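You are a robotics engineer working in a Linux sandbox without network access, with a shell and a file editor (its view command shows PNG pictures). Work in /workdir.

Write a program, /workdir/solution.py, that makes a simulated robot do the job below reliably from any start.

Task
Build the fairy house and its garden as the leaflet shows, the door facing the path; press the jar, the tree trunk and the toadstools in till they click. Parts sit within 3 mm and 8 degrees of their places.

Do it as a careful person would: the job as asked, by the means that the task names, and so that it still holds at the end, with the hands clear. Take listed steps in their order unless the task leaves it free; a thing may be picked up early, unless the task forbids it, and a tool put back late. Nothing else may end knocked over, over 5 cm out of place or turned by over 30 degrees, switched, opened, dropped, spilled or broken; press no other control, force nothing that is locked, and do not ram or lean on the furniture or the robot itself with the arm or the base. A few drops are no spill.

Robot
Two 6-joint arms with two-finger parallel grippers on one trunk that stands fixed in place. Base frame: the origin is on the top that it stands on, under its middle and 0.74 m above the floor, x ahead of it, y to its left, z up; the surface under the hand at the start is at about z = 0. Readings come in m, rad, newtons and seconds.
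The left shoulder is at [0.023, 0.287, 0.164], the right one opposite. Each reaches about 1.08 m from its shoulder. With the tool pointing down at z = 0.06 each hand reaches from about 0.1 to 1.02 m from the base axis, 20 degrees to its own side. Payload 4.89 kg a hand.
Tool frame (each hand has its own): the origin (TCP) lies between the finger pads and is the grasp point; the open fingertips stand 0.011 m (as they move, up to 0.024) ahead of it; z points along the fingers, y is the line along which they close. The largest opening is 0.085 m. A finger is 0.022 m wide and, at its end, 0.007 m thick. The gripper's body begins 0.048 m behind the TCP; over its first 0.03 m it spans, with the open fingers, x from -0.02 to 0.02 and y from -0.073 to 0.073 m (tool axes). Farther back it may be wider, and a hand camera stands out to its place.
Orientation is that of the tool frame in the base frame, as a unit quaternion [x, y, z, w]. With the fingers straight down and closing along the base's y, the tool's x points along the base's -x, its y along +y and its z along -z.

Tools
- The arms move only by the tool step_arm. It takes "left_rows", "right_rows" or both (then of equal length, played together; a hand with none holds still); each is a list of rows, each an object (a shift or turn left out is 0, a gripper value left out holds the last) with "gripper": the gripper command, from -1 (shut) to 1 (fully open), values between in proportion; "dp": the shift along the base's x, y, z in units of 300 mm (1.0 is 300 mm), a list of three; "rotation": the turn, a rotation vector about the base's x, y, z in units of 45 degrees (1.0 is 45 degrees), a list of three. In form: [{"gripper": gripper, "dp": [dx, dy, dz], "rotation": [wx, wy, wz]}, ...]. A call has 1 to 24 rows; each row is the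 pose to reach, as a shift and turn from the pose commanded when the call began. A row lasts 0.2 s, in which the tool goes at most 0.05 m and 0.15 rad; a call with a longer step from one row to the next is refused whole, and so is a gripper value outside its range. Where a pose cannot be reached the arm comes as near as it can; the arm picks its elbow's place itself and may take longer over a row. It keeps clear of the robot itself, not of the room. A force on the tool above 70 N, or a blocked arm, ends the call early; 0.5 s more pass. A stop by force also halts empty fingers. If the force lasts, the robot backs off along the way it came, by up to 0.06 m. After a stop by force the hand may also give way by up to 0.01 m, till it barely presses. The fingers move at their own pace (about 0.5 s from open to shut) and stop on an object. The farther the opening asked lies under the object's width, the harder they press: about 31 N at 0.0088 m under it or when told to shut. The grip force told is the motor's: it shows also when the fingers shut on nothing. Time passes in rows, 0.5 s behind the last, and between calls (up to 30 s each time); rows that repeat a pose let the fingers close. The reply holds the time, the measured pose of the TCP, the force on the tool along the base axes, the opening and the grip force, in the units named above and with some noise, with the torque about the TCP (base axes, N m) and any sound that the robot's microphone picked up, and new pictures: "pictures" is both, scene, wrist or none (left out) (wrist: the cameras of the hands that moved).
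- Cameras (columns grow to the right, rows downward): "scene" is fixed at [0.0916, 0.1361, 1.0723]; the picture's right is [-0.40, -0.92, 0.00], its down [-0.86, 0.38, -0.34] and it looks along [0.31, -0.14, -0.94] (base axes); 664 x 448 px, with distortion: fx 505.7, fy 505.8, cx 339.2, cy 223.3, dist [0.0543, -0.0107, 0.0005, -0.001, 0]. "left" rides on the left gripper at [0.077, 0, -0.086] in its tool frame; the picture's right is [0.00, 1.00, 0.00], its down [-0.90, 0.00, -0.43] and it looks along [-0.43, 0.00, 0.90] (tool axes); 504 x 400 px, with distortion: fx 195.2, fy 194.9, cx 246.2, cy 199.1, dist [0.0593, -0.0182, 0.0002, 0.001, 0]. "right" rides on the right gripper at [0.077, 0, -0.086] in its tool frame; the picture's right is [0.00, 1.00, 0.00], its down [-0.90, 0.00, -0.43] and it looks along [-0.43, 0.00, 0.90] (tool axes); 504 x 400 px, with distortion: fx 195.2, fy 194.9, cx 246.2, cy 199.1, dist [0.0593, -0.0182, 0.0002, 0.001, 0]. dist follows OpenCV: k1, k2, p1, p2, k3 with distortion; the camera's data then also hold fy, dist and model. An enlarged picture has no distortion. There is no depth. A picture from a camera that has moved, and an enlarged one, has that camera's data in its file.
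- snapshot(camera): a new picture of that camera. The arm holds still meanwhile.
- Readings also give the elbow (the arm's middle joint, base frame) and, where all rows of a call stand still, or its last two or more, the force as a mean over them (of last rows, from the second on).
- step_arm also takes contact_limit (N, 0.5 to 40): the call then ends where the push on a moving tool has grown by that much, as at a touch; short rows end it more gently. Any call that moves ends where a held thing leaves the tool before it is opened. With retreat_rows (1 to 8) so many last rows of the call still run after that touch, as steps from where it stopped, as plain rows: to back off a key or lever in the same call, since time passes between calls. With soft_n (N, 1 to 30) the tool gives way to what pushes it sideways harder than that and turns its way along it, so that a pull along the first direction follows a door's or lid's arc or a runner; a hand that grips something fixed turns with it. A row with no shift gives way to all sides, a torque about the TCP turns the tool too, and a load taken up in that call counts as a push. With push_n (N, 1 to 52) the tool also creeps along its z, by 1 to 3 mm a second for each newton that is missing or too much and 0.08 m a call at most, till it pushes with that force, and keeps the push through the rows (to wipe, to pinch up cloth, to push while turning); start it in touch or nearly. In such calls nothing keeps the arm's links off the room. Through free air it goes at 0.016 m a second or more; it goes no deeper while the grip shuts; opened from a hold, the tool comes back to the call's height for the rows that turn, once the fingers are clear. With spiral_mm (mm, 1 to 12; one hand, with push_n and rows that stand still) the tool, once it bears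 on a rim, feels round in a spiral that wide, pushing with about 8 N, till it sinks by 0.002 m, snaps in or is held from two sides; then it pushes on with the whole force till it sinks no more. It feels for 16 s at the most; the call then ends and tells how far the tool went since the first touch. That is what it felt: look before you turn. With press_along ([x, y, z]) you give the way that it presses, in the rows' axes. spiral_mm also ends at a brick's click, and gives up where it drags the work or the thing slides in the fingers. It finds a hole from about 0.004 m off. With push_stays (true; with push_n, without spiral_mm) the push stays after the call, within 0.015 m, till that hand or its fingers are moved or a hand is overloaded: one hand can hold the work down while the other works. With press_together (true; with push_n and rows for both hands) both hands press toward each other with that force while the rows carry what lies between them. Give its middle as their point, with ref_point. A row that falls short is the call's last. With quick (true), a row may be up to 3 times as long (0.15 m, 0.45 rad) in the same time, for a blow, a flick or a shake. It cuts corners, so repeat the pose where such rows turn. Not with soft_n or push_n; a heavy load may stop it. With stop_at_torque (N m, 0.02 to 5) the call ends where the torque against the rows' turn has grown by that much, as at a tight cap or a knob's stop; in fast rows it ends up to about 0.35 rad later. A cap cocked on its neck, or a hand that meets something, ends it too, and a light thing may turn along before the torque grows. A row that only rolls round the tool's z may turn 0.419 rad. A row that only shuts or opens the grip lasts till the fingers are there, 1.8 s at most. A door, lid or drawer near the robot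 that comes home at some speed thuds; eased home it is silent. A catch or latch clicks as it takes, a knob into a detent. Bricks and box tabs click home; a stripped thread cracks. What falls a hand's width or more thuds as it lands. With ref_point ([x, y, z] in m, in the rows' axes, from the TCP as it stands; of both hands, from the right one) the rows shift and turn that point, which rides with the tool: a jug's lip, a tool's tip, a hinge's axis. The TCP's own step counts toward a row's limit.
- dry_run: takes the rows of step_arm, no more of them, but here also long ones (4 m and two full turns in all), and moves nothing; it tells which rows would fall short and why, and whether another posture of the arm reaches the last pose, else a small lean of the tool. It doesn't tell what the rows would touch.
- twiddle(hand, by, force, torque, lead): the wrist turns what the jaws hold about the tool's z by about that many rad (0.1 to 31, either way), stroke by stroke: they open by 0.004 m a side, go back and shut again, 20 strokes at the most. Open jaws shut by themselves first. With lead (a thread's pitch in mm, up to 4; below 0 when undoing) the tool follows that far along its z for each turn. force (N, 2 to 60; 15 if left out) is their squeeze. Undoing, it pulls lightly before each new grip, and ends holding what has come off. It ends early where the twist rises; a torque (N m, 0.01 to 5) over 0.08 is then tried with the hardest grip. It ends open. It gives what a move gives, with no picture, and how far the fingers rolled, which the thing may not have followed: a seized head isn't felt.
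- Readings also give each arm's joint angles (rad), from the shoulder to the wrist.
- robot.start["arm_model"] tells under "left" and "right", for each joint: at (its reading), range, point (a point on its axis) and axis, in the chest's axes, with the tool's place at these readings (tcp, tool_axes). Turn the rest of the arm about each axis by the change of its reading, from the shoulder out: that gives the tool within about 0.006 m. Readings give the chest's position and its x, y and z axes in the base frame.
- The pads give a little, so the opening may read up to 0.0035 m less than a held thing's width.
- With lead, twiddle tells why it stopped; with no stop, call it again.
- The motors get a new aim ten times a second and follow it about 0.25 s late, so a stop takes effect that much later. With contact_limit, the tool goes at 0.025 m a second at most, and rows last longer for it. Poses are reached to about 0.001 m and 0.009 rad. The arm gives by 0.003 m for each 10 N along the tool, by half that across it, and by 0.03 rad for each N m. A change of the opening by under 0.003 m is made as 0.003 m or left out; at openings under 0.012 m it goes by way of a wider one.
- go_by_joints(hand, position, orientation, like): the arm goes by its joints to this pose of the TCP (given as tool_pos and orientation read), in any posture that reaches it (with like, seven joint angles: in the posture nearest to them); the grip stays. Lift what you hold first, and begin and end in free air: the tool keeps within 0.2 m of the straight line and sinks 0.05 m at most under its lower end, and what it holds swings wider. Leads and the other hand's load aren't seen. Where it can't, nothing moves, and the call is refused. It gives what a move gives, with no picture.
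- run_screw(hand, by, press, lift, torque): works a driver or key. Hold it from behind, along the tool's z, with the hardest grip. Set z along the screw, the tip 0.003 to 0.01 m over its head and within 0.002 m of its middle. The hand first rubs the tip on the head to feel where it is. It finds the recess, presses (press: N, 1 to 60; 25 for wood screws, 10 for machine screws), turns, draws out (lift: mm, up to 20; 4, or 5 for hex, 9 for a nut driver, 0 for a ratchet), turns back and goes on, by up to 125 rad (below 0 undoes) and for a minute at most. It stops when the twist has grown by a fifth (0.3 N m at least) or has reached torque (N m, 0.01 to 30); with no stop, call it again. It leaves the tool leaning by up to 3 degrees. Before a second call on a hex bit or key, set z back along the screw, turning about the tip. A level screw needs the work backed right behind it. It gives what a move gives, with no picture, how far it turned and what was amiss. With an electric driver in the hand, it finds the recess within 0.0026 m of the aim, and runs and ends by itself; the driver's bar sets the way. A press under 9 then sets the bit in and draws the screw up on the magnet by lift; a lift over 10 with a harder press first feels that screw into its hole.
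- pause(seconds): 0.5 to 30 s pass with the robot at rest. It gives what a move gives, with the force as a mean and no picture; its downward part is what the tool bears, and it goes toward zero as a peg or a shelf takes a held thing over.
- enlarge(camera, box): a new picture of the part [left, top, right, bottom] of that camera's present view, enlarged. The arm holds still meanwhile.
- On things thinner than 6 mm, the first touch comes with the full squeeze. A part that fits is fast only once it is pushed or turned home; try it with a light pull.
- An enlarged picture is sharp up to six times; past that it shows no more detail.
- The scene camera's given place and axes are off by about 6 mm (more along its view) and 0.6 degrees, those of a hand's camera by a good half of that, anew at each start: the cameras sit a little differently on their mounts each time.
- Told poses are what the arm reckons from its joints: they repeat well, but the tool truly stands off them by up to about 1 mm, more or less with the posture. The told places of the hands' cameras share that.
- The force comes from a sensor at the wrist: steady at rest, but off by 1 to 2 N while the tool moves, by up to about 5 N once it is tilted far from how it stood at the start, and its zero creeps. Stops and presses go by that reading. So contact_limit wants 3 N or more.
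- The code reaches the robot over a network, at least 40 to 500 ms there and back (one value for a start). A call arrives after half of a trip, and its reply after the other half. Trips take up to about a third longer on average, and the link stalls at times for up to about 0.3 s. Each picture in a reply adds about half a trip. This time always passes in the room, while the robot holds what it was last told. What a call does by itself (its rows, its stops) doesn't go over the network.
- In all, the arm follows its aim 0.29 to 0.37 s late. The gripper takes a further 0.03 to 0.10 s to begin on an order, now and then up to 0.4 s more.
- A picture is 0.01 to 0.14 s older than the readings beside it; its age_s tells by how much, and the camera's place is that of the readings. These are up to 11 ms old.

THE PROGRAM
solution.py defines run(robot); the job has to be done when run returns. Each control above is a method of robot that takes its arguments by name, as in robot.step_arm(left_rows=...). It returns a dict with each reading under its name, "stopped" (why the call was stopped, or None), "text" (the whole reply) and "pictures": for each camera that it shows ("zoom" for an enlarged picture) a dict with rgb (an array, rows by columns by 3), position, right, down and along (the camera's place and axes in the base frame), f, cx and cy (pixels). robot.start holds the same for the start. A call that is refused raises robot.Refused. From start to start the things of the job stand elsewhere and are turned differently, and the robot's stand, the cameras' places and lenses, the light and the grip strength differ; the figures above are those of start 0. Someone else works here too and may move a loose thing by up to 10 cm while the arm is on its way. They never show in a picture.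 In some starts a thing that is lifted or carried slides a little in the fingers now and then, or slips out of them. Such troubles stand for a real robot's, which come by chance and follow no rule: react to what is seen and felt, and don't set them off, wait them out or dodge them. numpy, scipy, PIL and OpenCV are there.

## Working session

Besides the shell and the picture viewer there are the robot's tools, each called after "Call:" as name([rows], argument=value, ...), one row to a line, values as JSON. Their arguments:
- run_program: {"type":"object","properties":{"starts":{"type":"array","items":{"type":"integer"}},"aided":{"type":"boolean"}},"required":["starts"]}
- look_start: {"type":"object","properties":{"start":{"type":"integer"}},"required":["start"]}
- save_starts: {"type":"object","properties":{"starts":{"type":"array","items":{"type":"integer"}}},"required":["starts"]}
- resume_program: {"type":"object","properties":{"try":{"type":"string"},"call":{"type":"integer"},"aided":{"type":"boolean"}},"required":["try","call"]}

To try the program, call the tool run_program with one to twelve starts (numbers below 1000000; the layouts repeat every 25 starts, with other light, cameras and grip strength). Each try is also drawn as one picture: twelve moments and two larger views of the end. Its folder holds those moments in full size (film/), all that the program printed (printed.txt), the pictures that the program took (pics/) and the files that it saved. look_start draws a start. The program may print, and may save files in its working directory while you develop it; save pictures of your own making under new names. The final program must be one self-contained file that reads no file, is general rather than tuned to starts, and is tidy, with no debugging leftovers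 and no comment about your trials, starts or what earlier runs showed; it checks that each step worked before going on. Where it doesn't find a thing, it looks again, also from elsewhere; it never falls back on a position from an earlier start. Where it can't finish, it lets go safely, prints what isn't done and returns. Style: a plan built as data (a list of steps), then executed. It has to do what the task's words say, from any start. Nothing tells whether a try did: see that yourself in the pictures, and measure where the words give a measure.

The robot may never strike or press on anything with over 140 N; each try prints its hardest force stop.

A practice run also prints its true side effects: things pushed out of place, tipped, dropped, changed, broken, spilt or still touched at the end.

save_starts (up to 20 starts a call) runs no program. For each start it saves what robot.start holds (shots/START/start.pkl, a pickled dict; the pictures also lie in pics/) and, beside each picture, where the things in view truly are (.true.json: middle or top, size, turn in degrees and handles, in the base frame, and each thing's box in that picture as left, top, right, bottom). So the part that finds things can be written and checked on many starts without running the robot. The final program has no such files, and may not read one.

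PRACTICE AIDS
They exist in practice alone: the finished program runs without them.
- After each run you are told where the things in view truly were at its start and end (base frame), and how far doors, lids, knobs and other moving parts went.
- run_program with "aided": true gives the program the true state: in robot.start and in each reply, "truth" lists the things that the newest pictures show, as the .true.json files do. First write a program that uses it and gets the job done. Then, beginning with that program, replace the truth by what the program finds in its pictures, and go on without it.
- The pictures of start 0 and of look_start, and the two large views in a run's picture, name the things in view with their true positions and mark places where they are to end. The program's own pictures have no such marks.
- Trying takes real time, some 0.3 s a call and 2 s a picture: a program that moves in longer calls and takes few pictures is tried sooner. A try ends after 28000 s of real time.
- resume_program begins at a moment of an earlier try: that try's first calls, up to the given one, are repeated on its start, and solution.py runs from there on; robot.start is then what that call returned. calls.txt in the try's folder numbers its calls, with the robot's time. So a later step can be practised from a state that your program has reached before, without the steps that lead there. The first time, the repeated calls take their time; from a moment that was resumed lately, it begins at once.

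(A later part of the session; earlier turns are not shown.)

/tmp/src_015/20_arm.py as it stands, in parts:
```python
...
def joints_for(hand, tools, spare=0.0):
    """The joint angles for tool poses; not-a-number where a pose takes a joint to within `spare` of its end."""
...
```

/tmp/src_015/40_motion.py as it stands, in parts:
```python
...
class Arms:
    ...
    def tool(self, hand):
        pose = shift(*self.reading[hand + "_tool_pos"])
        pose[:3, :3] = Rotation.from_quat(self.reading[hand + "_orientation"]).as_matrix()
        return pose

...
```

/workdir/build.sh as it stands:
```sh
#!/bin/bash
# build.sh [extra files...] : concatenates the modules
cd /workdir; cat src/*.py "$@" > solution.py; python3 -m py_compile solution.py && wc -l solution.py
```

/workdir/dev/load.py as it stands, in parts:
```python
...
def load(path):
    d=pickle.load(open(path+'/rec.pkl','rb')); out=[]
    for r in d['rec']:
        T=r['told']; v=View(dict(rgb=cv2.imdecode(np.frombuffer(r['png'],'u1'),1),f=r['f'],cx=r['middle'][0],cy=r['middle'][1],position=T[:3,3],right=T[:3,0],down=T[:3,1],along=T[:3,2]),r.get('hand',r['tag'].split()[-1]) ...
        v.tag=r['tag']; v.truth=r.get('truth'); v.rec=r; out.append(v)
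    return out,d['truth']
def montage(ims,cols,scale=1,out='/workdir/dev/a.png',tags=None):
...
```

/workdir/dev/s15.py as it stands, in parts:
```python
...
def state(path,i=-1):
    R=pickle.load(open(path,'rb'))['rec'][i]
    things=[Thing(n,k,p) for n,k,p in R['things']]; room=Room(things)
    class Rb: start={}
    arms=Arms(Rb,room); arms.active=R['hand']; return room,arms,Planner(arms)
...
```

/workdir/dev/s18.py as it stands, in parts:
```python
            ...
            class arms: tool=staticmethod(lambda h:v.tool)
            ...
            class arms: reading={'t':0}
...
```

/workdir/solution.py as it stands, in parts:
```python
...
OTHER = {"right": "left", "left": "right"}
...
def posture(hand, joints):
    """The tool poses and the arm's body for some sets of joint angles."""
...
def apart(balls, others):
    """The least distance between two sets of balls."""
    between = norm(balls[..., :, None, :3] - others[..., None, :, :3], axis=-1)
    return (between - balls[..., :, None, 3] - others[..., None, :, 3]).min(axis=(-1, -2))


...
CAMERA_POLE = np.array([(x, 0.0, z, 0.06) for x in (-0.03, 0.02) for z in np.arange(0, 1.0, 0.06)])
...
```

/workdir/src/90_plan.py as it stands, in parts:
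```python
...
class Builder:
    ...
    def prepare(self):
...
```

Call:
run_program(starts=[2,13,21,8,4,11,12,14,15,18,19,20], aided=true)

```text
start 2: the program ran to its end; ended at 1254 s after 557 calls; force stops 0; side effects: none; picture: runs/016_start2/film.png
truly, at the start (base frame, m): garden slab middle [0.345, 0.0, 0.016], turned -90.0 degrees; small electric candle middle [0.266, 0.201, 0.037], turned 90.0 degrees; spotted roof middle [0.377, 0.312, 0.043], turned 90.0 degrees; chimney pot middle [0.22, 0.26, 0.022], turned 90.0 degrees; tree crown middle [0.265, 0.323, 0.037], turned 90.0 degrees; little bird middle [0.184, 0.451, 0.008], turned -130.0 degrees; picket fence middle [0.225, -0.218, 0.029], turned -90.0 degrees; picket fence middle [0.225, -0.312, 0.029], turned -90.0 degrees; picket fence middle [0.28, -0.218, 0.029], turned -90.0 degrees; picket fence middle [0.28, -0.312, 0.029], turned -90.0 degrees; garden arch middle [0.4, -0.265, 0.042], turned -90.0 degrees; cottage jar middle [0.458, 0.117, 0.039], turned -76.0 degrees; tree trunk middle [0.33, 0.195, 0.043], turned 90.0 degrees; toadstool middle [0.34, -0.203, 0.028], turned 90.0 degrees; toadstool middle [0.4, -0.144, 0.01], turned 132.0 degrees; toadstool middle [0.323, -0.405, 0.01], turned -144.0 degrees
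truly, at the end (base frame, m): garden slab middle [0.345, 0.0, 0.016], turned -90.0 degrees; small electric candle middle [0.375, 0.001, 0.047], turned 74.0 degrees; spotted roof middle [0.377, 0.312, 0.043], turned 90.0 degrees; chimney pot middle [0.22, 0.26, 0.022], turned 90.0 degrees; tree crown middle [0.399, 0.087, 0.081], turned 63.0 degrees; little bird middle [0.268, 0.195, 0.026], turned -161.0 degrees; picket fence middle [0.225, -0.218, 0.029], turned -90.0 degrees; picket fence middle [0.225, -0.312, 0.029], turned -90.0 degrees; picket fence middle [0.28, -0.218, 0.029], turned -90.0 degrees; picket fence middle [0.28, -0.312, 0.029], turned -90.0 degrees; garden arch middle [0.4, -0.265, 0.042], turned -90.0 degrees; cottage jar middle [0.375, 0.0, 0.061], turned -88.0 degrees; tree trunk middle [0.399, 0.086, 0.047], turned 78.0 degrees; toadstool middle [0.323, -0.058, 0.032], turned 107.0 degrees; toadstool middle [0.398, -0.078, 0.032], turned 174.0 degrees; toadstool middle [0.323, 0.058, 0.032], turned -131.0 degrees
bird: the fingers closed to 16 mm on the bird, which is not as planned; trying again
Stopped: the bird could not be put in its place. Not done: bird, roof, chimney pot, left side fence, left front fence, right front fence, right side fence, arch
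122 pictures, t 1253.7 cpu 497

start 13: the program ran to its end; ended at 1983 s after 1188 calls; force stops 0; side effects: none; picture: runs/016_start13/film.png
truly, at the start (base frame, m): garden slab middle [0.448, 0.099, 0.016], turned 89.0 degrees; small electric candle middle [0.237, 0.274, 0.037], turned 94.0 degrees; spotted roof middle [0.384, 0.414, 0.043], turned 91.0 degrees; chimney pot middle [0.329, 0.252, 0.015], turned -14.0 degrees; tree crown middle [0.272, 0.424, 0.037], turned 91.0 degrees; little bird middle [0.286, 0.485, 0.008], turned -146.0 degrees; picket fence middle [0.275, -0.118, 0.029], turned -90.0 degrees; picket fence middle [0.275, -0.212, 0.029], turned -90.0 degrees; picket fence middle [0.33, -0.118, 0.029], turned -90.0 degrees; picket fence middle [0.33, -0.212, 0.029], turned -90.0 degrees; garden arch middle [0.45, -0.165, 0.042], turned -90.0 degrees; cottage jar middle [0.434, 0.317, 0.047], turned 0.0 degrees; tree trunk middle [0.338, 0.296, 0.043], turned 91.0 degrees; toadstool middle [0.437, -0.052, 0.01], turned 12.0 degrees; toadstool middle [0.364, -0.326, 0.01], turned -38.0 degrees; toadstool middle [0.39, -0.227, 0.028], turned 90.0 degrees
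truly, at the end (base frame, m): garden slab middle [0.448, 0.099, 0.016], turned 89.0 degrees; small electric candle middle [0.418, 0.1, 0.047], turned 75.0 degrees; spotted roof middle [0.384, 0.414, 0.043], turned 91.0 degrees; chimney pot middle [0.329, 0.252, 0.015], turned -14.0 degrees; tree crown middle [0.393, 0.013, 0.081], turned 47.0 degrees; little bird middle [0.287, 0.333, 0.026], turned 132.0 degrees; picket fence middle [0.275, -0.119, 0.029], turned -90.0 degrees; picket fence middle [0.275, -0.213, 0.029], turned -90.0 degrees; picket fence middle [0.33, -0.119, 0.029], turned -90.0 degrees; picket fence middle [0.33, -0.213, 0.029], turned -90.0 degrees; garden arch middle [0.449, -0.167, 0.042], turned -90.0 degrees; cottage jar middle [0.418, 0.1, 0.061], turned 89.0 degrees; tree trunk middle [0.392, 0.014, 0.047], turned 61.0 degrees; toadstool middle [0.471, 0.157, 0.032], turned -156.0 degrees; toadstool middle [0.396, 0.178, 0.032], turned 30.0 degrees; toadstool middle [0.469, 0.041, 0.032], turned 109.0 degrees
jar: the fingers met something on their way to the jar; trying again
front red toadstool: the fingers closed to 12 mm on the front red toadstool, which is not as planned; trying again
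bird: stopped in row 11 (left hand): the held thing left the tool; the commanded pose is now the measured one; trying again
bird: the bird is not to be seen; trying again
bird: the bird is not to be seen; trying again
bird: the bird is not to be seen; trying again
bird: the bird is not to be seen; trying again
bird: the bird is not to be seen; trying again
bird: the bird is not to be seen; trying again
bird: the bird is not to be seen; trying again
bird: the bird is not to be seen; trying again
bird: the bird is not to be seen; trying again
bird: the bird is not to be seen; trying again
Stopped: the bird could not be put in its place. Not done: bird, roof, chimney pot, left side fence, left front fence, right front fence, right side fence, arch
441 pictures, t 1983.4 cpu 240

start 21: the program ran to its end; ended at 2301 s after 1059 calls; force stops 1, the hardest at 70 N; side effects: none; picture: runs/016_start21/film.png
truly, at the start (base frame, m): garden slab middle [0.4, 0.058, 0.016], turned -88.0 degrees; small electric candle middle [0.276, 0.216, 0.037], turned -89.0 degrees; spotted roof middle [0.426, 0.357, 0.043], turned 91.0 degrees; chimney pot middle [0.27, 0.302, 0.022], turned 91.0 degrees; tree crown middle [0.314, 0.366, 0.037], turned 91.0 degrees; little bird middle [0.366, 0.43, 0.009], turned -156.0 degrees; picket fence middle [0.263, -0.174, 0.029], turned -90.0 degrees; picket fence middle [0.318, -0.174, 0.029], turned -90.0 degrees; picket fence middle [0.318, -0.268, 0.029], turned -90.0 degrees; garden arch middle [0.438, -0.22, 0.042], turned -90.0 degrees; cottage jar middle [0.441, 0.266, 0.057], turned -54.0 degrees; tree trunk middle [0.382, 0.239, 0.043], turned 91.0 degrees; toadstool middle [0.317, -0.103, 0.01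], turned -94.0 degrees; toadstool middle [0.464, -0.108, 0.01], turned -118.0 degrees; toadstool middle [0.461, -0.335, 0.01], turned -131.0 degrees; fairy house leaflet middle [0.608, 0.017, 0.133], turned -89.0 degrees
truly, at the end (base frame, m): garden slab middle [0.401, 0.058, 0.016], turned -88.0 degrees; small electric candle middle [0.43, 0.059, 0.047], turned -99.0 degrees; spotted roof middle [0.426, 0.357, 0.043], turned 91.0 degrees; chimney pot middle [0.27, 0.302, 0.022], turned 91.0 degrees; tree crown middle [0.452, 0.145, 0.081], turned 45.0 degrees; little bird middle [0.455, 0.149, 0.109], turned 38.0 degrees; picket fence middle [0.263, -0.174, 0.029], turned -90.0 degrees; picket fence middle [0.263, -0.268, 0.029], turned -90.0 degrees; picket fence middle [0.318, -0.174, 0.029], turned -90.0 degrees; picket fence middle [0.318, -0.268, 0.029], turned -90.0 degrees; garden arch middle [0.438, -0.22, 0.042], turned -90.0 degrees; cottage jar middle [0.43, 0.059, 0.061], turned -87.0 degrees; tree trunk middle [0.452, 0.145, 0.047], turned 79.0 degrees; toadstool middle [0.457, -0.018, 0.032], turned -117.0 degrees; toadstool middle [0.381, -0.001, 0.032], turned -121.0 degrees; toadstool middle [0.376, 0.115, 0.032], turned 178.0 degrees
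bird: the fingers closed to 0 mm on the bird, which is not as planned; trying again
bird: the bird has slid in the fingers; trying again
bird: the bird is not to be seen; trying again
bird: the bird is not to be seen; trying again
bird: the bird is not to be seen; trying again
bird: the bird is not to be seen; trying again
bird: the bird is not to be seen; trying again
Traceback (most recent call last):
  File "solution.py", line 1946, in run
    try: _run(Spy(robot))
         ~~~~^^^^^^^^^^^^
  File "solution.py", line 1851, in run
    builder.build(step)
    ~~~~~~~~~~~~~^^^^^^
  File "solution.py", line 1901, in g
    try: r=f(self,*a,**k)
           ~^^^^^^^^^^^^^
  File "solution.py", line 1813, in build
    if self.advance(step, strictness):
       ~~~~~~~~~~~~^^^^^^^^^^^^^^^^^^
  File "solution.py", line 1783, in advance
    self.finder.locate(thing)
    ~~~~~~~~~~~~~~~~~~^^^^^^^
  File "solution.py", line 1355, in locate
    search()
    ~~~~~~^^
  File "solution.py", line 1901, in g
    try: r=f(self,*a,**k)
           ~^^^^^^^^^^^^^
  File "solution.py", line 1309, in search_everywhere
    self.search(self.sweep(place, 0.15, 0.32, 3, taken), place, 0.2)
                ~~~~~~~~~~^^^^^^^^^^^^^^^^^^^^^^^^^^^^^
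  File "solution.py", line 1216, in sweep
    views.append(self.eyes.look(self.hand_for(place), place, radius, distance, taken=[*taken, *views], **wishes))
                 ~~~~~~~~~~~~~~^^^^^^^^^^^^^^^^^^^^^^^^^^^^^^^^^^^^^^^^^^^^^^^^^^^^^^^^^^^^^^^^^^^^^^^^^^^^^^^^^
  File "solution.py", line 826, in look
    self.arms.go(hand, tool)
    ~~~~~~~~~~~~^^^^^^^^^^^^
  File "solution.py", line 670, in go
    self.follow(hand, poses)
    ~~~~~~~~~~~^^^^^^^^^^^^^
  File "solution.py", line 597, in follow
    if stopped := self.run(hand, poses):
                  ~~~~~~~~^^^^^^^^^^^^^
  File "solution.py", line 589, in run
    if stopped := self.send(hand, rows + rows[-1:], **options):
                  ~~~~~~~~~^^^^^^^^^^^^^^^^^^^^^^^^^^^^^^^^^^^
  File "solution.py", line 577, in send
    self.reading = self.robot.step_arm(**{hand + "_rows": rows}, **options)
                   ~~~~~~~~~~~~~~~~~~~^^^^^^^^^^^^^^^^^^^^^^^^^^^^^^^^^^^^^
  File "solution.py", line 1890, in step_arm
    if STATE['b'].arms.reading['t']>2300: raise TimeoutError
                                          ^^^^^^^^^^^^^^^^^^
TimeoutError
379 pictures, t 2300.6 cpu 489

start 8: the program ran to its end; ended at 1276 s after 683 calls; force stops 0; side effects: none; picture: runs/016_start8/film.png
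truly, at the start (base frame, m): garden slab middle [0.395, 0.15, 0.016], turned -90.0 degrees; small electric candle middle [0.331, 0.403, 0.037], turned 10.0 degrees; spotted roof middle [0.434, 0.477, 0.043], turned 82.0 degrees; chimney pot middle [0.34, 0.324, 0.008], turned 172.0 degrees; tree crown middle [0.325, 0.503, 0.037], turned 82.0 degrees; little bird middle [0.348, 0.446, 0.024], turned -98.0 degrees; picket fence middle [0.275, -0.068, 0.029], turned -90.0 degrees; picket fence middle [0.275, -0.162, 0.029], turned -90.0 degrees; picket fence middle [0.33, -0.068, 0.029], turned -90.0 degrees; picket fence middle [0.33, -0.162, 0.029], turned -90.0 degrees; garden arch middle [0.45, -0.115, 0.042], turned -90.0 degrees; cottage jar middle [0.457, 0.335, 0.047], turned 131.0 degrees; tree trunk middle [0.371, 0.367, 0.043], turned 82.0 degrees; toadstool middle [0.361, 0.015, 0.022], turned 67.0 degrees; toadstool middle [0.495, -0.046, 0.01], turned -68.0 degrees; toadstool middle [0.399, -0.233, 0.01], turned -122.0 degrees
truly, at the end (base frame, m): garden slab middle [0.395, 0.15, 0.016], turned -90.0 degrees; small electric candle middle [0.425, 0.15, 0.047], turned -48.0 degrees; spotted roof middle [0.425, 0.15, 0.117], turned 35.0 degrees; chimney pot middle [0.425, 0.15, 0.146], turned -116.0 degrees; tree crown middle [0.449, 0.236, 0.081], turned 21.0 degrees; little bird middle [0.45, 0.236, 0.106], turned -90.0 degrees; picket fence middle [0.381, 0.043, 0.033], turned 180.0 degrees; picket fence middle [0.327, 0.078, 0.033], turned -90.0 degrees; picket fence middle [0.327, 0.222, 0.033], turned -90.0 degrees; picket fence middle [0.381, 0.257, 0.033], turned 0.0 degrees; garden arch middle [0.327, 0.15, 0.046], turned -90.0 degrees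; cottage jar middle [0.425, 0.15, 0.061], turned -90.0 degrees; toadstool middle [0.448, 0.072, 0.032], turned -43.0 degrees; toadstool middle [0.373, 0.092, 0.032], turned -74.0 degrees; toadstool middle [0.373, 0.208, 0.032], turned -119.0 degrees; house board middle [0.366, 0.439, 0.009], turned -98.0 degrees
The fairy house and its garden are built.
163 pictures, t 1276.4 cpu 418

start 4: the program ran to its end; ended at 1079 s after 576 calls; force stops 0; side effects: none; picture: runs/016_start4/film.png
truly, at the start (base frame, m): garden slab middle [0.356, 0.038, 0.016], turned -95.0 degrees; small electric candle middle [0.281, 0.275, 0.037], turned -52.0 degrees; spotted roof middle [0.381, 0.38, 0.043], turned 94.0 degrees; chimney pot middle [0.228, 0.318, 0.022], turned 94.0 degrees; tree crown middle [0.269, 0.384, 0.037], turned 94.0 degrees; little bird middle [0.303, 0.333, 0.024], turned -86.0 degrees; picket fence middle [0.225, -0.168, 0.029], turned -90.0 degrees; picket fence middle [0.225, -0.262, 0.029], turned -90.0 degrees; picket fence middle [0.28, -0.168, 0.029], turned -90.0 degrees; picket fence middle [0.28, -0.262, 0.029], turned -90.0 degrees; garden arch middle [0.4, -0.215, 0.042], turned -90.0 degrees; cottage jar middle [0.441, 0.24, 0.047], turned -16.0 degrees; tree trunk middle [0.342, 0.26, 0.043], turned 94.0 degrees; toadstool middle [0.385, -0.349, 0.01], turned 107.0 degrees; toadstool middle [0.34, -0.215, 0.028], turned 90.0 degrees; toadstool middle [0.209, -0.352, 0.01], turned -95.0 degrees
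truly, at the end (base frame, m): garden slab middle [0.356, 0.038, 0.016], turned -95.0 degrees; spotted roof middle [0.386, 0.036, 0.117], turned 42.0 degrees; chimney pot middle [0.386, 0.036, 0.146], turned 64.0 degrees; tree crown middle [0.417, 0.12, 0.081], turned 59.0 degrees; little bird middle [0.418, 0.12, 0.106], turned -94.0 degrees; picket fence middle [0.334, -0.068, 0.033], turned 175.0 degrees; picket fence middle [0.282, -0.028, 0.033], turned -95.0 degrees; picket fence middle [0.351, 0.146, 0.033], turned -4.0 degrees; picket fence middle [0.294, 0.115, 0.033], turned -94.0 degrees; garden arch middle [0.288, 0.043, 0.046], turned -94.0 degrees; cottage jar middle [0.386, 0.035, 0.061], turned -94.0 degrees; tree trunk middle [0.417, 0.119, 0.047], turned 73.0 degrees; toadstool middle [0.403, -0.044, 0.032], turned -148.0 degrees; toadstool middle [0.329, -0.018, 0.032], turned 115.0 degrees; toadstool middle [0.339, 0.097, 0.032], turned 30.0 degrees; yellow t-shirt middle [0.533, 0.62, 0.032], its own corners (two of the hem, then the upper outer ends) [[0.454, 0.615, 0.001], [0.526, 0.623, 0.001], [0.582, 0.521, 0.001], [0.478, 0.697, 0.001]], the middle of its top edge [0.617, 0.596, 0.005], 21% lying open
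tree crown: the arm fell short of its aim; trying again
The fairy house and its garden are built.
147 pictures, t 1079.0 cpu 194

start 11: the program ran to its end; ended at 1087 s after 636 calls; force stops 0; side effects: none; picture: runs/016_start11/film.png
truly, at the start (base frame, m): garden slab middle [0.392, 0.04, 0.016], turned 179.0 degrees; small electric candle middle [0.323, 0.33, 0.037], turned -32.0 degrees; spotted roof middle [0.419, 0.424, 0.043], turned 89.0 degrees; chimney pot middle [0.261, 0.375, 0.022], turned 89.0 degrees; tree crown middle [0.307, 0.437, 0.037], turned 89.0 degrees; little bird middle [0.347, 0.251, 0.017], turned -126.0 degrees; picket fence middle [0.275, -0.118, 0.029], turned -90.0 degrees; picket fence middle [0.275, -0.212, 0.029], turned -90.0 degrees; picket fence middle [0.33, -0.118, 0.029], turned -90.0 degrees; picket fence middle [0.33, -0.212, 0.029], turned -90.0 degrees; garden arch middle [0.45, -0.165, 0.042], turned -90.0 degrees; cottage jar middle [0.46, 0.292, 0.047], turned 149.0 degrees; tree trunk middle [0.37, 0.308, 0.043], turned 89.0 degrees; toadstool middle [0.39, -0.103, 0.028], turned 90.0 degrees; toadstool middle [0.466, -0.308, 0.01], turned 6.0 degrees; toadstool middle [0.402, -0.282, 0.01], turned -39.0 degrees
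truly, at the end (base frame, m): garden slab middle [0.392, 0.04, 0.016], turned 179.0 degrees; small electric candle middle [0.393, 0.01, 0.047], turned -81.0 degrees; spotted roof middle [0.391, 0.01, 0.117], turned 27.0 degrees; chimney pot middle [0.391, 0.01, 0.146], turned 45.0 degrees; tree crown middle [0.478, -0.017, 0.081], turned 22.0 degrees; little bird middle [0.478, -0.018, 0.106], turned 179.0 degrees; picket fence middle [0.286, 0.056, 0.033], turned -91.0 degrees; picket fence middle [0.321, 0.109, 0.033], turned -1.0 degrees; picket fence middle [0.465, 0.106, 0.033], turned 179.0 degrees; picket fence middle [0.5, 0.052, 0.033], turned -91.0 degrees; garden arch middle [0.393, 0.108, 0.046], turned -1.0 degrees; cottage jar middle [0.392, 0.01, 0.061], turned 179.0 degrees; tree trunk middle [0.478, -0.016, 0.047], turned 52.0 degrees; toadstool middle [0.335, 0.063, 0.032], turned 104.0 degrees; toadstool middle [0.314, -0.012, 0.032], turned 42.0 degrees; toadstool middle [0.451, 0.061, 0.032], turned -54.0 degrees
The fairy house and its garden are built.
154 pictures, t 1087.2 cpu 188

start 12: the program ran to its end; ended at 82 s after 36 calls; force stops 0; side effects: none; picture: runs/016_start12/film.png
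truly, at the start (base frame, m): garden slab middle [0.4, 0.055, 0.016], turned -87.0 degrees; small electric candle middle [0.281, 0.226, 0.037], turned 175.0 degrees; spotted roof middle [0.427, 0.362, 0.043], turned 90.0 degrees; chimney pot middle [0.27, 0.31, 0.022], turned 90.0 degrees; tree crown middle [0.315, 0.373, 0.037], turned 90.0 degrees; little bird middle [0.349, 0.424, 0.017], turned 178.0 degrees; picket fence middle [0.275, -0.168, 0.029], turned -90.0 degrees; picket fence middle [0.275, -0.262, 0.029], turned -90.0 degrees; picket fence middle [0.33, -0.168, 0.029], turned -90.0 degrees; picket fence middle [0.33, -0.262, 0.029], turned -90.0 degrees; garden arch middle [0.45, -0.215, 0.042], turned -90.0 degrees; cottage jar middle [0.486, 0.263, 0.047], turned -27.0 degrees; tree trunk middle [0.38, 0.245, 0.043], turned 90.0 degrees; toadstool middle [0.39, -0.153, 0.028], turned 90.0 degrees; toadstool middle [0.471, -0.094, 0.01], turned 36.0 degrees; toadstool middle [0.286, -0.337, 0.01], turned 89.0 degrees
truly, at the end (base frame, m): garden slab middle [0.4, 0.055, 0.016], turned -87.0 degrees; small electric candle middle [0.281, 0.226, 0.037], turned 175.0 degrees; spotted roof middle [0.427, 0.362, 0.043], turned 90.0 degrees; chimney pot middle [0.27, 0.31, 0.022], turned 90.0 degrees; tree crown middle [0.315, 0.373, 0.037], turned 90.0 degrees; little bird middle [0.349, 0.424, 0.017], turned 178.0 degrees; picket fence middle [0.275, -0.168, 0.029], turned -90.0 degrees; picket fence middle [0.275, -0.262, 0.029], turned -90.0 degrees; picket fence middle [0.33, -0.168, 0.029], turned -90.0 degrees; picket fence middle [0.33, -0.262, 0.029], turned -90.0 degrees; garden arch middle [0.45, -0.215, 0.042], turned -90.0 degrees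; cottage jar middle [0.486, 0.263, 0.047], turned -27.0 degrees; tree trunk middle [0.38, 0.245, 0.043], turned 90.0 degrees; toadstool middle [0.39, -0.153, 0.028], turned 90.0 degrees; toadstool middle [0.471, -0.094, 0.01], turned 36.0 degrees; toadstool middle [0.286, -0.337, 0.01], turned 89.0 degrees
Stopped: the arm fell short of its aim. Not done: candle, jar, yellow toadstool, front red toadstool, back red toadstool, tree trunk, tree crown, bird, roof, chimney pot, left side fence, left front fence, right front fence, right side fence, arch
12 pictures, t 81.4 cpu 15

start 14: the program ran to its end; ended at 506 s after 267 calls; force stops 0; side effects: none; picture: runs/016_start14/film.png
truly, at the start (base frame, m): garden slab middle [0.332, 0.059, 0.016], turned -91.0 degrees; small electric candle middle [0.215, 0.219, 0.037], turned 90.0 degrees; spotted roof middle [0.35, 0.361, 0.043], turned 91.0 degrees; chimney pot middle [0.211, 0.436, 0.008], turned 174.0 degrees; tree crown middle [0.238, 0.371, 0.037], turned 91.0 degrees; little bird middle [0.27, 0.318, 0.024], turned -89.0 degrees; picket fence middle [0.175, -0.168, 0.029], turned -90.0 degrees; picket fence middle [0.175, -0.262, 0.029], turned -90.0 degrees; picket fence middle [0.23, -0.168, 0.029], turned -90.0 degrees; picket fence middle [0.23, -0.262, 0.029], turned -90.0 degrees; garden arch middle [0.35, -0.215, 0.042], turned -90.0 degrees; cottage jar middle [0.364, 0.269, 0.057], turned -54.0 degrees; tree trunk middle [0.305, 0.243, 0.043], turned 91.0 degrees; toadstool middle [0.238, -0.342, 0.01], turned -64.0 degrees; toadstool middle [0.366, -0.348, 0.01], turned -46.0 degrees; toadstool middle [0.241, -0.1, 0.01], turned -152.0 degrees
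truly, at the end (base frame, m): garden slab middle [0.332, 0.059, 0.016], turned -91.0 degrees; small electric candle middle [0.362, 0.058, 0.047], turned 70.0 degrees; spotted roof middle [0.35, 0.361, 0.043], turned 91.0 degrees; chimney pot middle [0.211, 0.436, 0.008], turned 174.0 degrees; tree crown middle [0.238, 0.371, 0.037], turned 91.0 degrees; little bird middle [0.27, 0.318, 0.024], turned -89.0 degrees; picket fence middle [0.175, -0.168, 0.029], turned -90.0 degrees; picket fence middle [0.175, -0.262, 0.029], turned -90.0 degrees; picket fence middle [0.23, -0.168, 0.029], turned -90.0 degrees; picket fence middle [0.23, -0.262, 0.029], turned -90.0 degrees; garden arch middle [0.35, -0.215, 0.042], turned -90.0 degrees; cottage jar middle [0.362, 0.058, 0.061], turned -91.0 degrees; tree trunk middle [0.305, 0.243, 0.043], turned 91.0 degrees; toadstool middle [0.238, -0.342, 0.01], turned -64.0 degrees; toadstool middle [0.309, 0.002, 0.032], turned 122.0 degrees; toadstool middle [0.312, 0.118, 0.032], turned 24.0 degrees
front red toadstool: the arm fell short of its aim; trying again
front red toadstool: the arm fell short of its aim; trying again
front red toadstool: the arm fell short of its aim; trying again
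front red toadstool: the arm fell short of its aim; trying again
front red toadstool: the arm fell short of its aim; trying again
front red toadstool: the arm fell short of its aim; trying again
front red toadstool: the arm fell short of its aim; trying again
front red toadstool: the arm fell short of its aim; trying again
front red toadstool: the arm fell short of its aim; trying again
front red toadstool: the arm fell short of its aim; trying again
front red toadstool: the arm fell short of its aim; trying again
Stopped: the front red toadstool could not be put in its place. Not done: front red toadstool, back red toadstool, tree trunk, tree crown, bird, roof, chimney pot, left side fence, left front fence, right front fence, right side fence, arch
59 pictures, t 506.3 cpu 122

start 15: the program ran to its end; ended at 107 s after 44 calls; force stops 0; side effects: none; picture: runs/016_start15/film.png
truly, at the start (base frame, m): garden slab middle [0.295, 0.0, 0.016], turned -90.0 degrees; small electric candle middle [0.19, 0.237, 0.037], turned -53.0 degrees; spotted roof middle [0.327, 0.312, 0.043], turned 90.0 degrees; chimney pot middle [0.233, 0.138, 0.008], turned 1.0 degrees; tree crown middle [0.215, 0.323, 0.037], turned 90.0 degrees; little bird middle [0.338, 0.413, 0.017], turned 73.0 degrees; picket fence middle [0.164, -0.207, 0.029], turned -90.0 degrees; picket fence middle [0.164, -0.301, 0.029], turned -90.0 degrees; picket fence middle [0.219, -0.207, 0.029], turned -90.0 degrees; picket fence middle [0.219, -0.301, 0.029], turned -90.0 degrees; garden arch middle [0.339, -0.255, 0.042], turned -90.0 degrees; cottage jar middle [0.367, 0.184, 0.047], turned 106.0 degrees; tree trunk middle [0.28, 0.195, 0.043], turned 90.0 degrees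; toadstool middle [0.279, -0.192, 0.028], turned 90.0 degrees; toadstool middle [0.39, -0.274, 0.01], turned 50.0 degrees; toadstool middle [0.384, -0.146, 0.01], turned 88.0 degrees
truly, at the end (base frame, m): garden slab middle [0.295, 0.0, 0.016], turned -90.0 degrees; small electric candle middle [0.19, 0.237, 0.037], turned -53.0 degrees; spotted roof middle [0.327, 0.312, 0.043], turned 90.0 degrees; chimney pot middle [0.233, 0.138, 0.008], turned 1.0 degrees; tree crown middle [0.215, 0.323, 0.037], turned 90.0 degrees; little bird middle [0.338, 0.413, 0.017], turned 73.0 degrees; picket fence middle [0.164, -0.207, 0.029], turned -90.0 degrees; picket fence middle [0.164, -0.301, 0.029], turned -90.0 degrees; picket fence middle [0.219, -0.207, 0.029], turned -90.0 degrees; picket fence middle [0.219, -0.301, 0.029], turned -90.0 degrees; garden arch middle [0.339, -0.255, 0.042], turned -90.0 degrees; cottage jar middle [0.367, 0.184, 0.047], turned 106.0 degrees; tree trunk middle [0.28, 0.195, 0.043], turned 90.0 degrees; toadstool middle [0.279, -0.192, 0.028], turned 90.0 degrees; toadstool middle [0.39, -0.274, 0.01], turned 50.0 degrees; toadstool middle [0.384, -0.146, 0.01], turned 88.0 degrees
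Stopped: the slab and the leaflet are not to be seen. Not done: candle, jar, yellow toadstool, front red toadstool, back red toadstool, tree trunk, tree crown, bird, roof, chimney pot, left side fence, left front fence, right front fence, right side fence, arch
18 pictures, t 106.8 cpu 24

start 18: the program ran to its end; ended at 1870 s after 861 calls; force stops 0; side effects: none; picture: runs/016_start18/film.png
truly, at the start (base frame, m): garden slab middle [0.328, -0.046, 0.016], turned -89.0 degrees; small electric candle middle [0.237, 0.152, 0.037], turned 91.0 degrees; spotted roof middle [0.373, 0.261, 0.043], turned 91.0 degrees; chimney pot middle [0.227, 0.339, 0.008], turned 167.0 degrees; tree crown middle [0.261, 0.27, 0.037], turned 91.0 degrees; little bird middle [0.292, 0.218, 0.024], turned -89.0 degrees; picket fence middle [0.225, -0.268, 0.029], turned -90.0 degrees; picket fence middle [0.225, -0.362, 0.029], turned -90.0 degrees; picket fence middle [0.28, -0.268, 0.029], turned -90.0 degrees; picket fence middle [0.28, -0.362, 0.029], turned -90.0 degrees; garden arch middle [0.4, -0.315, 0.042], turned -90.0 degrees; cottage jar middle [0.421, 0.163, 0.047], turned 154.0 degrees; tree trunk middle [0.327, 0.143, 0.043], turned 91.0 degrees; toadstool middle [0.349, -0.201, 0.01], turned -138.0 degrees; toadstool middle [0.34, -0.315, 0.028], turned 90.0 degrees; toadstool middle [0.295, -0.425, 0.01], turned 149.0 degrees
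truly, at the end (base frame, m): garden slab middle [0.328, -0.046, 0.016], turned -89.0 degrees; small electric candle middle [0.358, -0.046, 0.047], turned 74.0 degrees; spotted roof middle [0.358, -0.046, 0.117], turned 56.0 degrees; chimney pot middle [0.358, -0.046, 0.146], turned 114.0 degrees; tree crown middle [0.381, 0.04, 0.081], turned 69.0 degrees; little bird middle [0.383, 0.039, 0.106], turned -89.0 degrees; picket fence middle [0.312, 0.061, 0.033], turned 1.0 degrees; picket fence middle [0.225, -0.362, 0.029], turned -90.0 degrees; picket fence middle [0.259, 0.024, 0.033], turned -89.0 degrees; picket fence middle [0.315, -0.345, 0.021], turned -91.0 degrees; garden arch middle [0.4, -0.315, 0.042], turned -90.0 degrees; cottage jar middle [0.358, -0.046, 0.061], turned -88.0 degrees; tree trunk middle [0.381, 0.041, 0.047], turned 78.0 degrees; toadstool middle [0.383, -0.123, 0.032], turned -142.0 degrees; toadstool middle [0.308, -0.105, 0.032], turned 124.0 degrees; toadstool middle [0.305, 0.011, 0.032], turned -120.0 degrees
yellow toadstool: the fingers closed to 0 mm on the right front fence, which is not as planned; trying again
roof: stopped in row 4 (left hand): the held thing left the tool; the commanded pose is now the measured one; trying again
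right front fence: the fingers closed to 0 mm on the right front fence, which is not as planned; trying again
right front fence: the fingers closed to 43 mm on the right front fence, which is not as planned; trying again
right front fence: the fingers closed to 0 mm on the right front fence, which is not as planned; trying again
right front fence: the right front fence is not where it was; trying again
Stopped: the right front fence could not be put in its place. Not done: right front fence, right side fence, arch
217 pictures, t 1870.4 cpu 644

start 19: the program ran to its end; ended at 995 s after 556 calls; force stops 0; side effects: none; picture: runs/016_start19/film.png
truly, at the start (base frame, m): garden slab middle [0.35, 0.121, 0.016], turned 179.0 degrees; small electric candle middle [0.241, 0.35, 0.037], turned -104.0 degrees; spotted roof middle [0.409, 0.415, 0.043], turned 69.0 degrees; chimney pot middle [0.244, 0.422, 0.022], turned 69.0 degrees; tree crown middle [0.308, 0.465, 0.037], turned 69.0 degrees; little bird middle [0.319, 0.405, 0.024], turned -111.0 degrees; picket fence middle [0.234, -0.056, 0.029], turned -92.0 degrees; picket fence middle [0.23, -0.15, 0.029], turned -92.0 degrees; picket fence middle [0.289, -0.058, 0.029], turned -92.0 degrees; picket fence middle [0.285, -0.152, 0.029], turned -92.0 degrees; garden arch middle [0.407, -0.11, 0.042], turned -92.0 degrees; cottage jar middle [0.377, 0.282, 0.047], turned 147.0 degrees; tree trunk middle [0.324, 0.322, 0.043], turned 69.0 degrees; toadstool middle [0.349, -0.046, 0.028], turned 88.0 degrees; toadstool middle [0.379, -0.25, 0.021], turned -95.0 degrees; toadstool middle [0.266, -0.247, 0.01], turned -64.0 degrees
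truly, at the end (base frame, m): garden slab middle [0.35, 0.121, 0.016], turned 179.0 degrees; small electric candle middle [0.35, 0.091, 0.047], turned 163.0 degrees; spotted roof middle [0.349, 0.092, 0.117], turned 22.0 degrees; chimney pot middle [0.35, 0.092, 0.146], turned 20.0 degrees; tree crown middle [0.435, 0.065, 0.081], turned 6.0 degrees; little bird middle [0.435, 0.064, 0.106], turned 179.0 degrees; picket fence middle [0.243, 0.137, 0.033], turned -91.0 degrees; picket fence middle [0.279, 0.191, 0.033], turned -1.0 degrees; picket fence middle [0.423, 0.187, 0.033], turned 179.0 degrees; picket fence middle [0.457, 0.133, 0.033], turned -92.0 degrees; garden arch middle [0.352, 0.189, 0.046], turned -1.0 degrees; cottage jar middle [0.35, 0.091, 0.061], turned 180.0 degrees; tree trunk middle [0.435, 0.065, 0.047], turned 27.0 degrees; toadstool middle [0.293, 0.145, 0.032], turned 115.0 degrees; toadstool middle [0.271, 0.07, 0.032], turned 42.0 degrees; toadstool middle [0.408, 0.142, 0.032], turned 89.0 degrees
The fairy house and its garden are built.
146 pictures, t 995.4 cpu 228

start 20: the program ran to its end; ended at 933 s after 500 calls; force stops 0; side effects: none; picture: runs/016_start20/film.png
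truly, at the start (base frame, m): garden slab middle [0.345, 0.05, 0.016], turned -90.0 degrees; small electric candle middle [0.214, 0.261, 0.037], turned 157.0 degrees; spotted roof middle [0.377, 0.362, 0.043], turned 90.0 degrees; chimney pot middle [0.22, 0.31, 0.022], turned 90.0 degrees; tree crown middle [0.265, 0.373, 0.037], turned 90.0 degrees; little bird middle [0.399, 0.201, 0.017], turned -170.0 degrees; picket fence middle [0.225, -0.168, 0.029], turned -90.0 degrees; picket fence middle [0.225, -0.262, 0.029], turned -90.0 degrees; picket fence middle [0.28, -0.168, 0.029], turned -90.0 degrees; picket fence middle [0.28, -0.262, 0.029], turned -90.0 degrees; garden arch middle [0.4, -0.215, 0.042], turned -90.0 degrees; cottage jar middle [0.39, 0.27, 0.057], turned -55.0 degrees; tree trunk middle [0.33, 0.245, 0.043], turned 90.0 degrees; toadstool middle [0.491, -0.175, 0.01], turned -126.0 degrees; toadstool middle [0.325, -0.098, 0.01], turned 22.0 degrees; toadstool middle [0.34, -0.277, 0.028], turned 90.0 degrees
truly, at the end (base frame, m): garden slab middle [0.345, 0.05, 0.016], turned -90.0 degrees; spotted roof middle [0.375, 0.05, 0.117], turned 43.0 degrees; chimney pot middle [0.375, 0.05, 0.146], turned 72.0 degrees; tree crown middle [0.399, 0.136, 0.081], turned 69.0 degrees; little bird middle [0.4, 0.135, 0.106], turned -89.0 degrees; picket fence middle [0.331, -0.057, 0.033], turned -180.0 degrees; picket fence middle [0.277, -0.022, 0.033], turned -90.0 degrees; picket fence middle [0.331, 0.157, 0.033], turned 0.0 degrees; picket fence middle [0.277, 0.122, 0.033], turned -90.0 degrees; garden arch middle [0.277, 0.05, 0.046], turned -90.0 degrees; cottage jar middle [0.375, 0.05, 0.061], turned -90.0 degrees; tree trunk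 middle [0.399, 0.136, 0.047], turned 78.0 degrees; toadstool middle [0.323, -0.008, 0.032], turned -55.0 degrees; toadstool middle [0.398, -0.028, 0.032], turned -49.0 degrees; toadstool middle [0.323, 0.108, 0.032], turned 128.0 degrees; yellow t-shirt middle [0.533, 0.619, 0.032], its own corners (two of the hem, then the upper outer ends) [[0.454, 0.615, 0.001], [0.526, 0.623, 0.001], [0.582, 0.521, 0.001], [0.478, 0.696, 0.001]], the middle of its top edge [0.617, 0.596, 0.005], 21% lying open
The fairy house and its garden are built.
133 pictures, t 932.8 cpu 181
```

```bash
cd /workdir; for s in 12 14 4; do echo == $s; grep -v hunch runs/016_start$s/log.txt | grep -B3 -m2 "fell short" | cut -c1-260; done; tail -5 runs/016_start12/calls.txt | cut -c1-300
```

```text
== 12
  31.3   ! find_slab the arm fell short of its aim
  31.3   ! map_the_table the arm fell short of its aim
== 14
 466.7    #237 {'contact_limit': 4.5} [294.3, 16.1, 59.0] [3.4, 2.5, 1.3] 0.0252  in row 8 (right hand): touch; the commanded pose now lies on the row's line, as far along as []
 466.7   lower short 8.1
 471.9   press 40 4.1: 59.0 58.1/-0,-1,4 56.9/-0,-1,8 55.5/-1,-1,13 52.0/-0,1,8 SNAP 52.2/1,0,-4 drift [-0.1, 0.0]
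 477.9   ! examine the arm fell short of its aim
 480.6   ! examine the arm fell short of its aim
== 4
 547.9   press 40 8.7: 76.6 76.7/-0,0,6 76.2/-1,0,9 75.2/0,-1,12 71.3/1,-2,9 SNAP 71.3/1,-0,-2 drift [-0.3, -0.1]
 558.5 examine tree trunk pic 73 0.71 [416.7, 120.3, 47.0] tilt 0 dir -178 yaw -16 True | err [0.7, 1.3, 0.0] true tilt 0 yaw 73.0
 558.5 BUILT tree trunk [0.0, 0.5, 0.5] 0.0 cpu 137
 566.6   ! examine the arm fell short of its aim
32 71.8 s step_arm
33 73.4 s step_arm
34 76.9 s step_arm
35 80.0 s step_arm
36 81.4 s step_arm
```

```bash
cd /workdir; cat > /tmp/probe.py <<'E'


def run(robot):
    class Spy:
        start=robot.start; Refused=robot.Refused
        def enlarge(s,**k): return robot.enlarge(**k)
        def step_arm(s,**k):
            h='left' if 'left_rows' in k else 'right'; T=b.arms.tool(h); rows=k[h+'_rows']; o=robot.step_arm(**k)
            if 'dp' in rows[-1] and 'rotation' in rows[-1]:
                P=[]
                for r in rows:
                    Q=T.copy(); Q[:3,3]+=np.array(r['dp'])*0.3; Q[:3,:3]=Rotation.from_rotvec(np.array(r['rotation'])*np.pi/4).as_matrix()@T[:3,:3]; P.append(Q)
                if norm(P[-1][:3,3]-o[h+'_tool_pos'])>0.008:
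                    print(h,'from',T[:3,3].round(3),'to',P[-1][:3,3].round(3),'got',o[h+'_tool_pos'],o[h+'_joint angles']); print(joints_for(h,np.array([T]+P))[::2].round(2))
                    print([l for l in o['text'].split('\n') if not l.startswith(('left_','right_','chest','t:'))]); raise SystemExit
            return o
    b=Builder(Spy()); 
    try: b.prepare()
    except SystemExit: pass
E
./build.sh /tmp/probe.py; cd dev; cat > s21.py <<'E'
from load import *
V,truth=load('/workdir/runs/016_start15'); print([(t['name'],t['centre'],t['yaw']) for t in truth if 'slab' in t['name'] or 'leaf' in t['name']], [(t['name'],t['centre'],t['yaw']) for v in V[:2] for t in v.truth if 'leaf' in t['name']])
montage([v.rgb for v in V[:6]],3,0.6)
E
python3 s21.py; grep hunch ../runs/016_start15/log.txt | head -8 | cut -c1-120
```

```text
1878 solution.py
[('garden slab', [0.295, 0.0, 0.016], -90.0)] []
  18.9     hunch slab 0.92 [296.9, 0.3, 16.0] tilt 0 dir 118 yaw -90
  18.9     hunch leaflet 0.26 [523.3, 38.7, 132.5] tilt 0 dir -75 yaw -87
  27.4     hunch slab 0.88 [296.9, 0.8, 16.0] tilt 0 dir 165 yaw -90
  27.4     hunch leaflet 0.31 [523.4, 38.3, 132.5] tilt 0 dir -93 yaw -87
  36.7     hunch slab 0.85 [297.0, 1.1, 16.0] tilt 0 dir -160 yaw -90
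  36.7     hunch leaflet 0.32 [523.3, 38.3, 132.5] tilt 0 dir -91 yaw -87
  45.9     hunch slab 0.91 [291.9, -0.7, 16.0] tilt 0 dir 46 yaw -90
  45.9     hunch leaflet 0.05 [530.2, -177.8, 132.5] tilt 0 dir -147 yaw -87
```

View /workdir/dev/a.png

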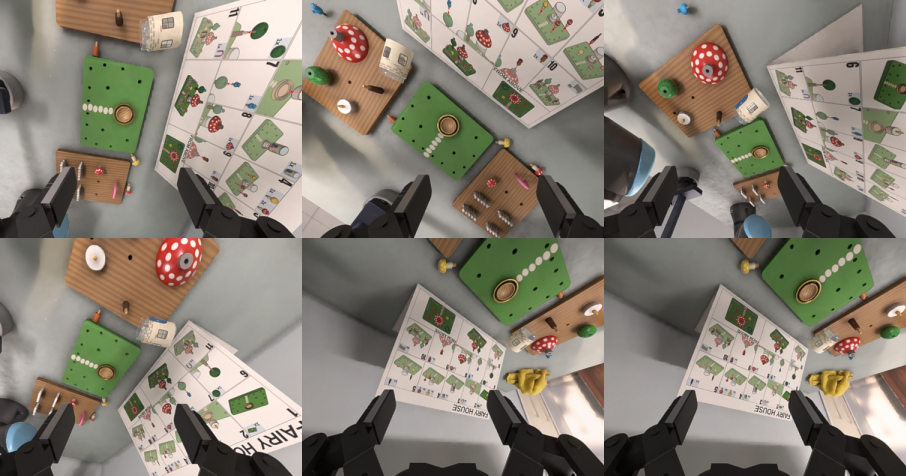

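```bash
cd /workdir; for d in runs/01[56]_start*; do echo -n "$(basename $d): "; grep -E "hunch (leaflet|board)" $d/log.txt | head -5| awk '{printf "%s %s  ", $3,$4}'; echo; done
```

```text
015_start0: leaflet 0.29  leaflet 0.41  board 0.61  board 0.89  
015_start13: leaflet 0.44  board 0.57  board 0.81  
015_start2: leaflet 0.26  leaflet 0.36  board 0.82  board 0.79  
015_start5: leaflet 0.53  board 0.63  board 0.80  
015_start8: leaflet 0.14  leaflet 0.37  board 0.71  board 0.83  
015_start9: leaflet 0.27  leaflet 0.37  board 0.79  board 0.73  
016_start11: leaflet 0.66  board 0.75  board 0.78  
016_start12: leaflet 0.22  leaflet 0.30  leaflet 0.21  leaflet 0.30  leaflet 0.23  
016_start13: leaflet 0.44  board 0.57  board 0.81  
016_start14: leaflet 0.30  leaflet 0.35  board 0.69  board 0.78  
016_start15: leaflet 0.26  leaflet 0.31  leaflet 0.32  leaflet 0.05  leaflet 0.31  
016_start18: leaflet 0.26  leaflet 0.34  board 0.73  board 0.80  
016_start19: leaflet 0.62  board 0.66  board 0.86  
016_start2: leaflet 0.26  leaflet 0.36  board 0.81  board 0.80  
016_start20: leaflet 0.21  leaflet 0.34  board 0.73  board 0.86  
016_start21: leaflet 0.29  leaflet 0.40  board 0.68  board 0.86  
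016_start4: leaflet 0.23  leaflet 0.38  board 0.74  board 0.84  
016_start8: leaflet 0.14  leaflet 0.38  board 0.71  board 0.83  
```

Call:
run_program(starts=[12], aided=true)

```text
start 12: the program ran to its end; ended at 31 s after 14 calls; force stops 0; side effects: none; picture: runs/017_start12/film.png
truly, at the start (base frame, m): garden slab middle [0.4, 0.055, 0.016], turned -87.0 degrees; small electric candle middle [0.281, 0.226, 0.037], turned 175.0 degrees; spotted roof middle [0.427, 0.362, 0.043], turned 90.0 degrees; chimney pot middle [0.27, 0.31, 0.022], turned 90.0 degrees; tree crown middle [0.315, 0.373, 0.037], turned 90.0 degrees; little bird middle [0.349, 0.424, 0.017], turned 178.0 degrees; picket fence middle [0.275, -0.168, 0.029], turned -90.0 degrees; picket fence middle [0.275, -0.262, 0.029], turned -90.0 degrees; picket fence middle [0.33, -0.168, 0.029], turned -90.0 degrees; picket fence middle [0.33, -0.262, 0.029], turned -90.0 degrees; garden arch middle [0.45, -0.215, 0.042], turned -90.0 degrees; cottage jar middle [0.486, 0.263, 0.047], turned -27.0 degrees; tree trunk middle [0.38, 0.245, 0.043], turned 90.0 degrees; toadstool middle [0.39, -0.153, 0.028], turned 90.0 degrees; toadstool middle [0.471, -0.094, 0.01], turned 36.0 degrees; toadstool middle [0.286, -0.337, 0.01], turned 89.0 degrees
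truly, at the end (base frame, m): garden slab middle [0.4, 0.055, 0.016], turned -87.0 degrees; small electric candle middle [0.281, 0.226, 0.037], turned 175.0 degrees; spotted roof middle [0.427, 0.362, 0.043], turned 90.0 degrees; chimney pot middle [0.27, 0.31, 0.022], turned 90.0 degrees; tree crown middle [0.315, 0.373, 0.037], turned 90.0 degrees; little bird middle [0.349, 0.424, 0.017], turned 178.0 degrees; picket fence middle [0.275, -0.168, 0.029], turned -90.0 degrees; picket fence middle [0.275, -0.262, 0.029], turned -90.0 degrees; picket fence middle [0.33, -0.168, 0.029], turned -90.0 degrees; picket fence middle [0.33, -0.262, 0.029], turned -90.0 degrees; garden arch middle [0.45, -0.215, 0.042], turned -90.0 degrees; cottage jar middle [0.486, 0.263, 0.047], turned -27.0 degrees; tree trunk middle [0.38, 0.245, 0.043], turned 90.0 degrees; toadstool middle [0.39, -0.153, 0.028], turned 90.0 degrees; toadstool middle [0.471, -0.094, 0.01], turned 36.0 degrees; toadstool middle [0.286, -0.337, 0.01], turned 89.0 degrees
left from [0.351 0.277 0.311] to [ 0.273 -0.274  0.315] got [0.2815, -0.2149, 0.3145] [1.183, 0.522, 0.0, 1.012, 1.393, 1.995, -1.192]
[[-0.14 -0.44  1.98  1.37  1.37 -2.26]
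 [ 0.18 -0.4   1.97  1.52  1.43 -1.97]
 [ 0.48 -0.29  1.91  1.64  1.53 -1.72]
 [ 0.72 -0.13  1.79  1.69  1.65 -1.53]
 [ 0.91  0.05  1.61  1.66  1.76 -1.39]
 [ 1.05  0.25  1.39  1.58  1.87 -1.28]
 [ 1.16  0.47  1.09  1.43  1.96 -1.21]
 [ 1.24  0.74  0.66  1.19  2.06 -1.15]]
['left hand out of reach, approached as far as the arm can: row 13 (row 13: the arm would meet the other arm; short by 0.02 m and 0.035 rad)', "left joints allow a turn about the tool's z of: [1.745, -4.189]"]
```

```bash
cd /workdir; ./build.sh dev/rec.py; grep -n " 477.9 s\| 480.6 s" runs/016_start14/calls.txt; grep -n " 566.6 s" runs/016_start4/calls.txt; for d in runs/016_start{8,20,4,12,2}; do echo -n "$(basename $d): "; grep -E "hunch leaflet|mapped leaflet" $d/log.txt | head -4| sed 's/.*leaflet//; s/tilt.*yaw//' | tr '\n' ';'; echo; done
cd dev; cat > s22.py <<'E'
from s15 import *
room,arms,pl=state('../runs/016_start12/rec.pkl')
def clear(hand,T):
    j=joints_for(hand,T); b=posture(hand,j)[1]
    return [('%s'%n,int(1000*apart(x,room.resting_arm[OTHER[hand]]).min())) for n,x in zip(b._fields[1:],b[1:])], 'pole',int(1000*apart(np.hstack(b[1:]),CAMERA_POLE).min()),'self',int(1000*apart(np.hstack([b.links,b.hand]),b.root).min())
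for j in ([1.16,.47,1.09,1.43,1.96,-1.21],[1.183,.522,1.012,1.393,1.995,-1.192],[1.2,.6,.88,1.31,2.01,-1.18],[1.24,.74,.66,1.19,2.06,-1.15]):
    T=posture('left',np.array([j]))[0]; print(T[0,:3,3].round(3),clear('left',T))
print(room.resting_arm['right'].round(2)[[4,5,8,9,22,23,26,32,33,37,38,41,42,45,46,47,57]].tolist())
E
python3 s22.py; cat > /tmp/p.py <<'E'
def run(robot):
    s=robot.start; print([l for l in s['text'].split('\n') if not l.startswith(('left_','right_','chest','t:'))],{k:v for k,v in s.items() if 'joint' in k or 'tool_pos' in k})
E
cp /tmp/p.py ../solution.py
```

```text
1948 solution.py
245:245 477.9 s step_arm
247:247 480.6 s step_arm
298:298 566.6 s step_arm
016_start8:  0.14 [621.0, 199.7, 132.5]  -88; 0.38 [625.1, 62.7, 132.5]  -88; [627.6, 65.8, 132.5]  -89;
016_start20:  0.21 [518.8, -125.2, 132.5]  -90; 0.34 [580.4, 78.3, 132.5]  -87; [581.3, 79.3, 132.5]  -87;
016_start4:  0.23 [584.6, 44.2, 132.5]  -90; 0.38 [583.5, 41.3, 132.5]  -89; [581.9, 42.7, 132.5]  -89;
016_start12:  0.22 [555.6, -88.2, 132.5]  -91; 0.30 [607.8, -56.2, 132.5]  -90; 0.21 [555.6, -87.6, 132.5]  -91; 0.30 [607.9, -56.3, 132.5]  -90;
016_start2:  0.26 [572.5, 33.7, 132.5]  -94; 0.36 [573.0, 34.2, 132.5]  -94; [578.3, 38.1, 132.5]  -94;
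[ 0.283 -0.197  0.312] ([('elbow', 275), ('links', 63), ('heel', 176), ('hand', 90)], 'pole', 102, 'self', 120)
[ 0.282 -0.215  0.314] ([('elbow', 257), ('links', 53), ('heel', 165), ('hand', 84)], 'pole', 93, 'self', 120)
[ 0.282 -0.236  0.318] ([('elbow', 237), ('links', 51), ('heel', 160), ('hand', 77)], 'pole', 85, 'self', 120)
[ 0.277 -0.273  0.315] ([('elbow', 199), ('links', 41), ('heel', 111), ('hand', 62)], 'pole', 70, 'self', 120)
[[0.06, -0.42, 0.18, 0.06], [0.08, -0.39, 0.16, 0.06], [0.16, -0.3, 0.16, 0.06], [0.15, -0.32, 0.16, 0.05], [0.01, -0.2, 0.55, 0.05], [-0.08, -0.3, 0.55, 0.04], [0.01, -0.38, 0.54, 0.04], [0.19, -0.54, 0.51, 0.04], [0.21, -0.57, 0.51, 0.04], [0.3, -0.46, 0.51, 0.04], [0.3, -0.45, 0.51, 0.04], [0.39, -0.53, 0.51, 0.04], [0.38, -0.52, 0.53, 0.04], [0.38, -0.52, 0.41, 0.04], [0.24, -0.57, 0.51, 0.06], [0.38, -0.52, 0.38, 0.04], [0.3, -0.52, 0.36, 0.02]]
```

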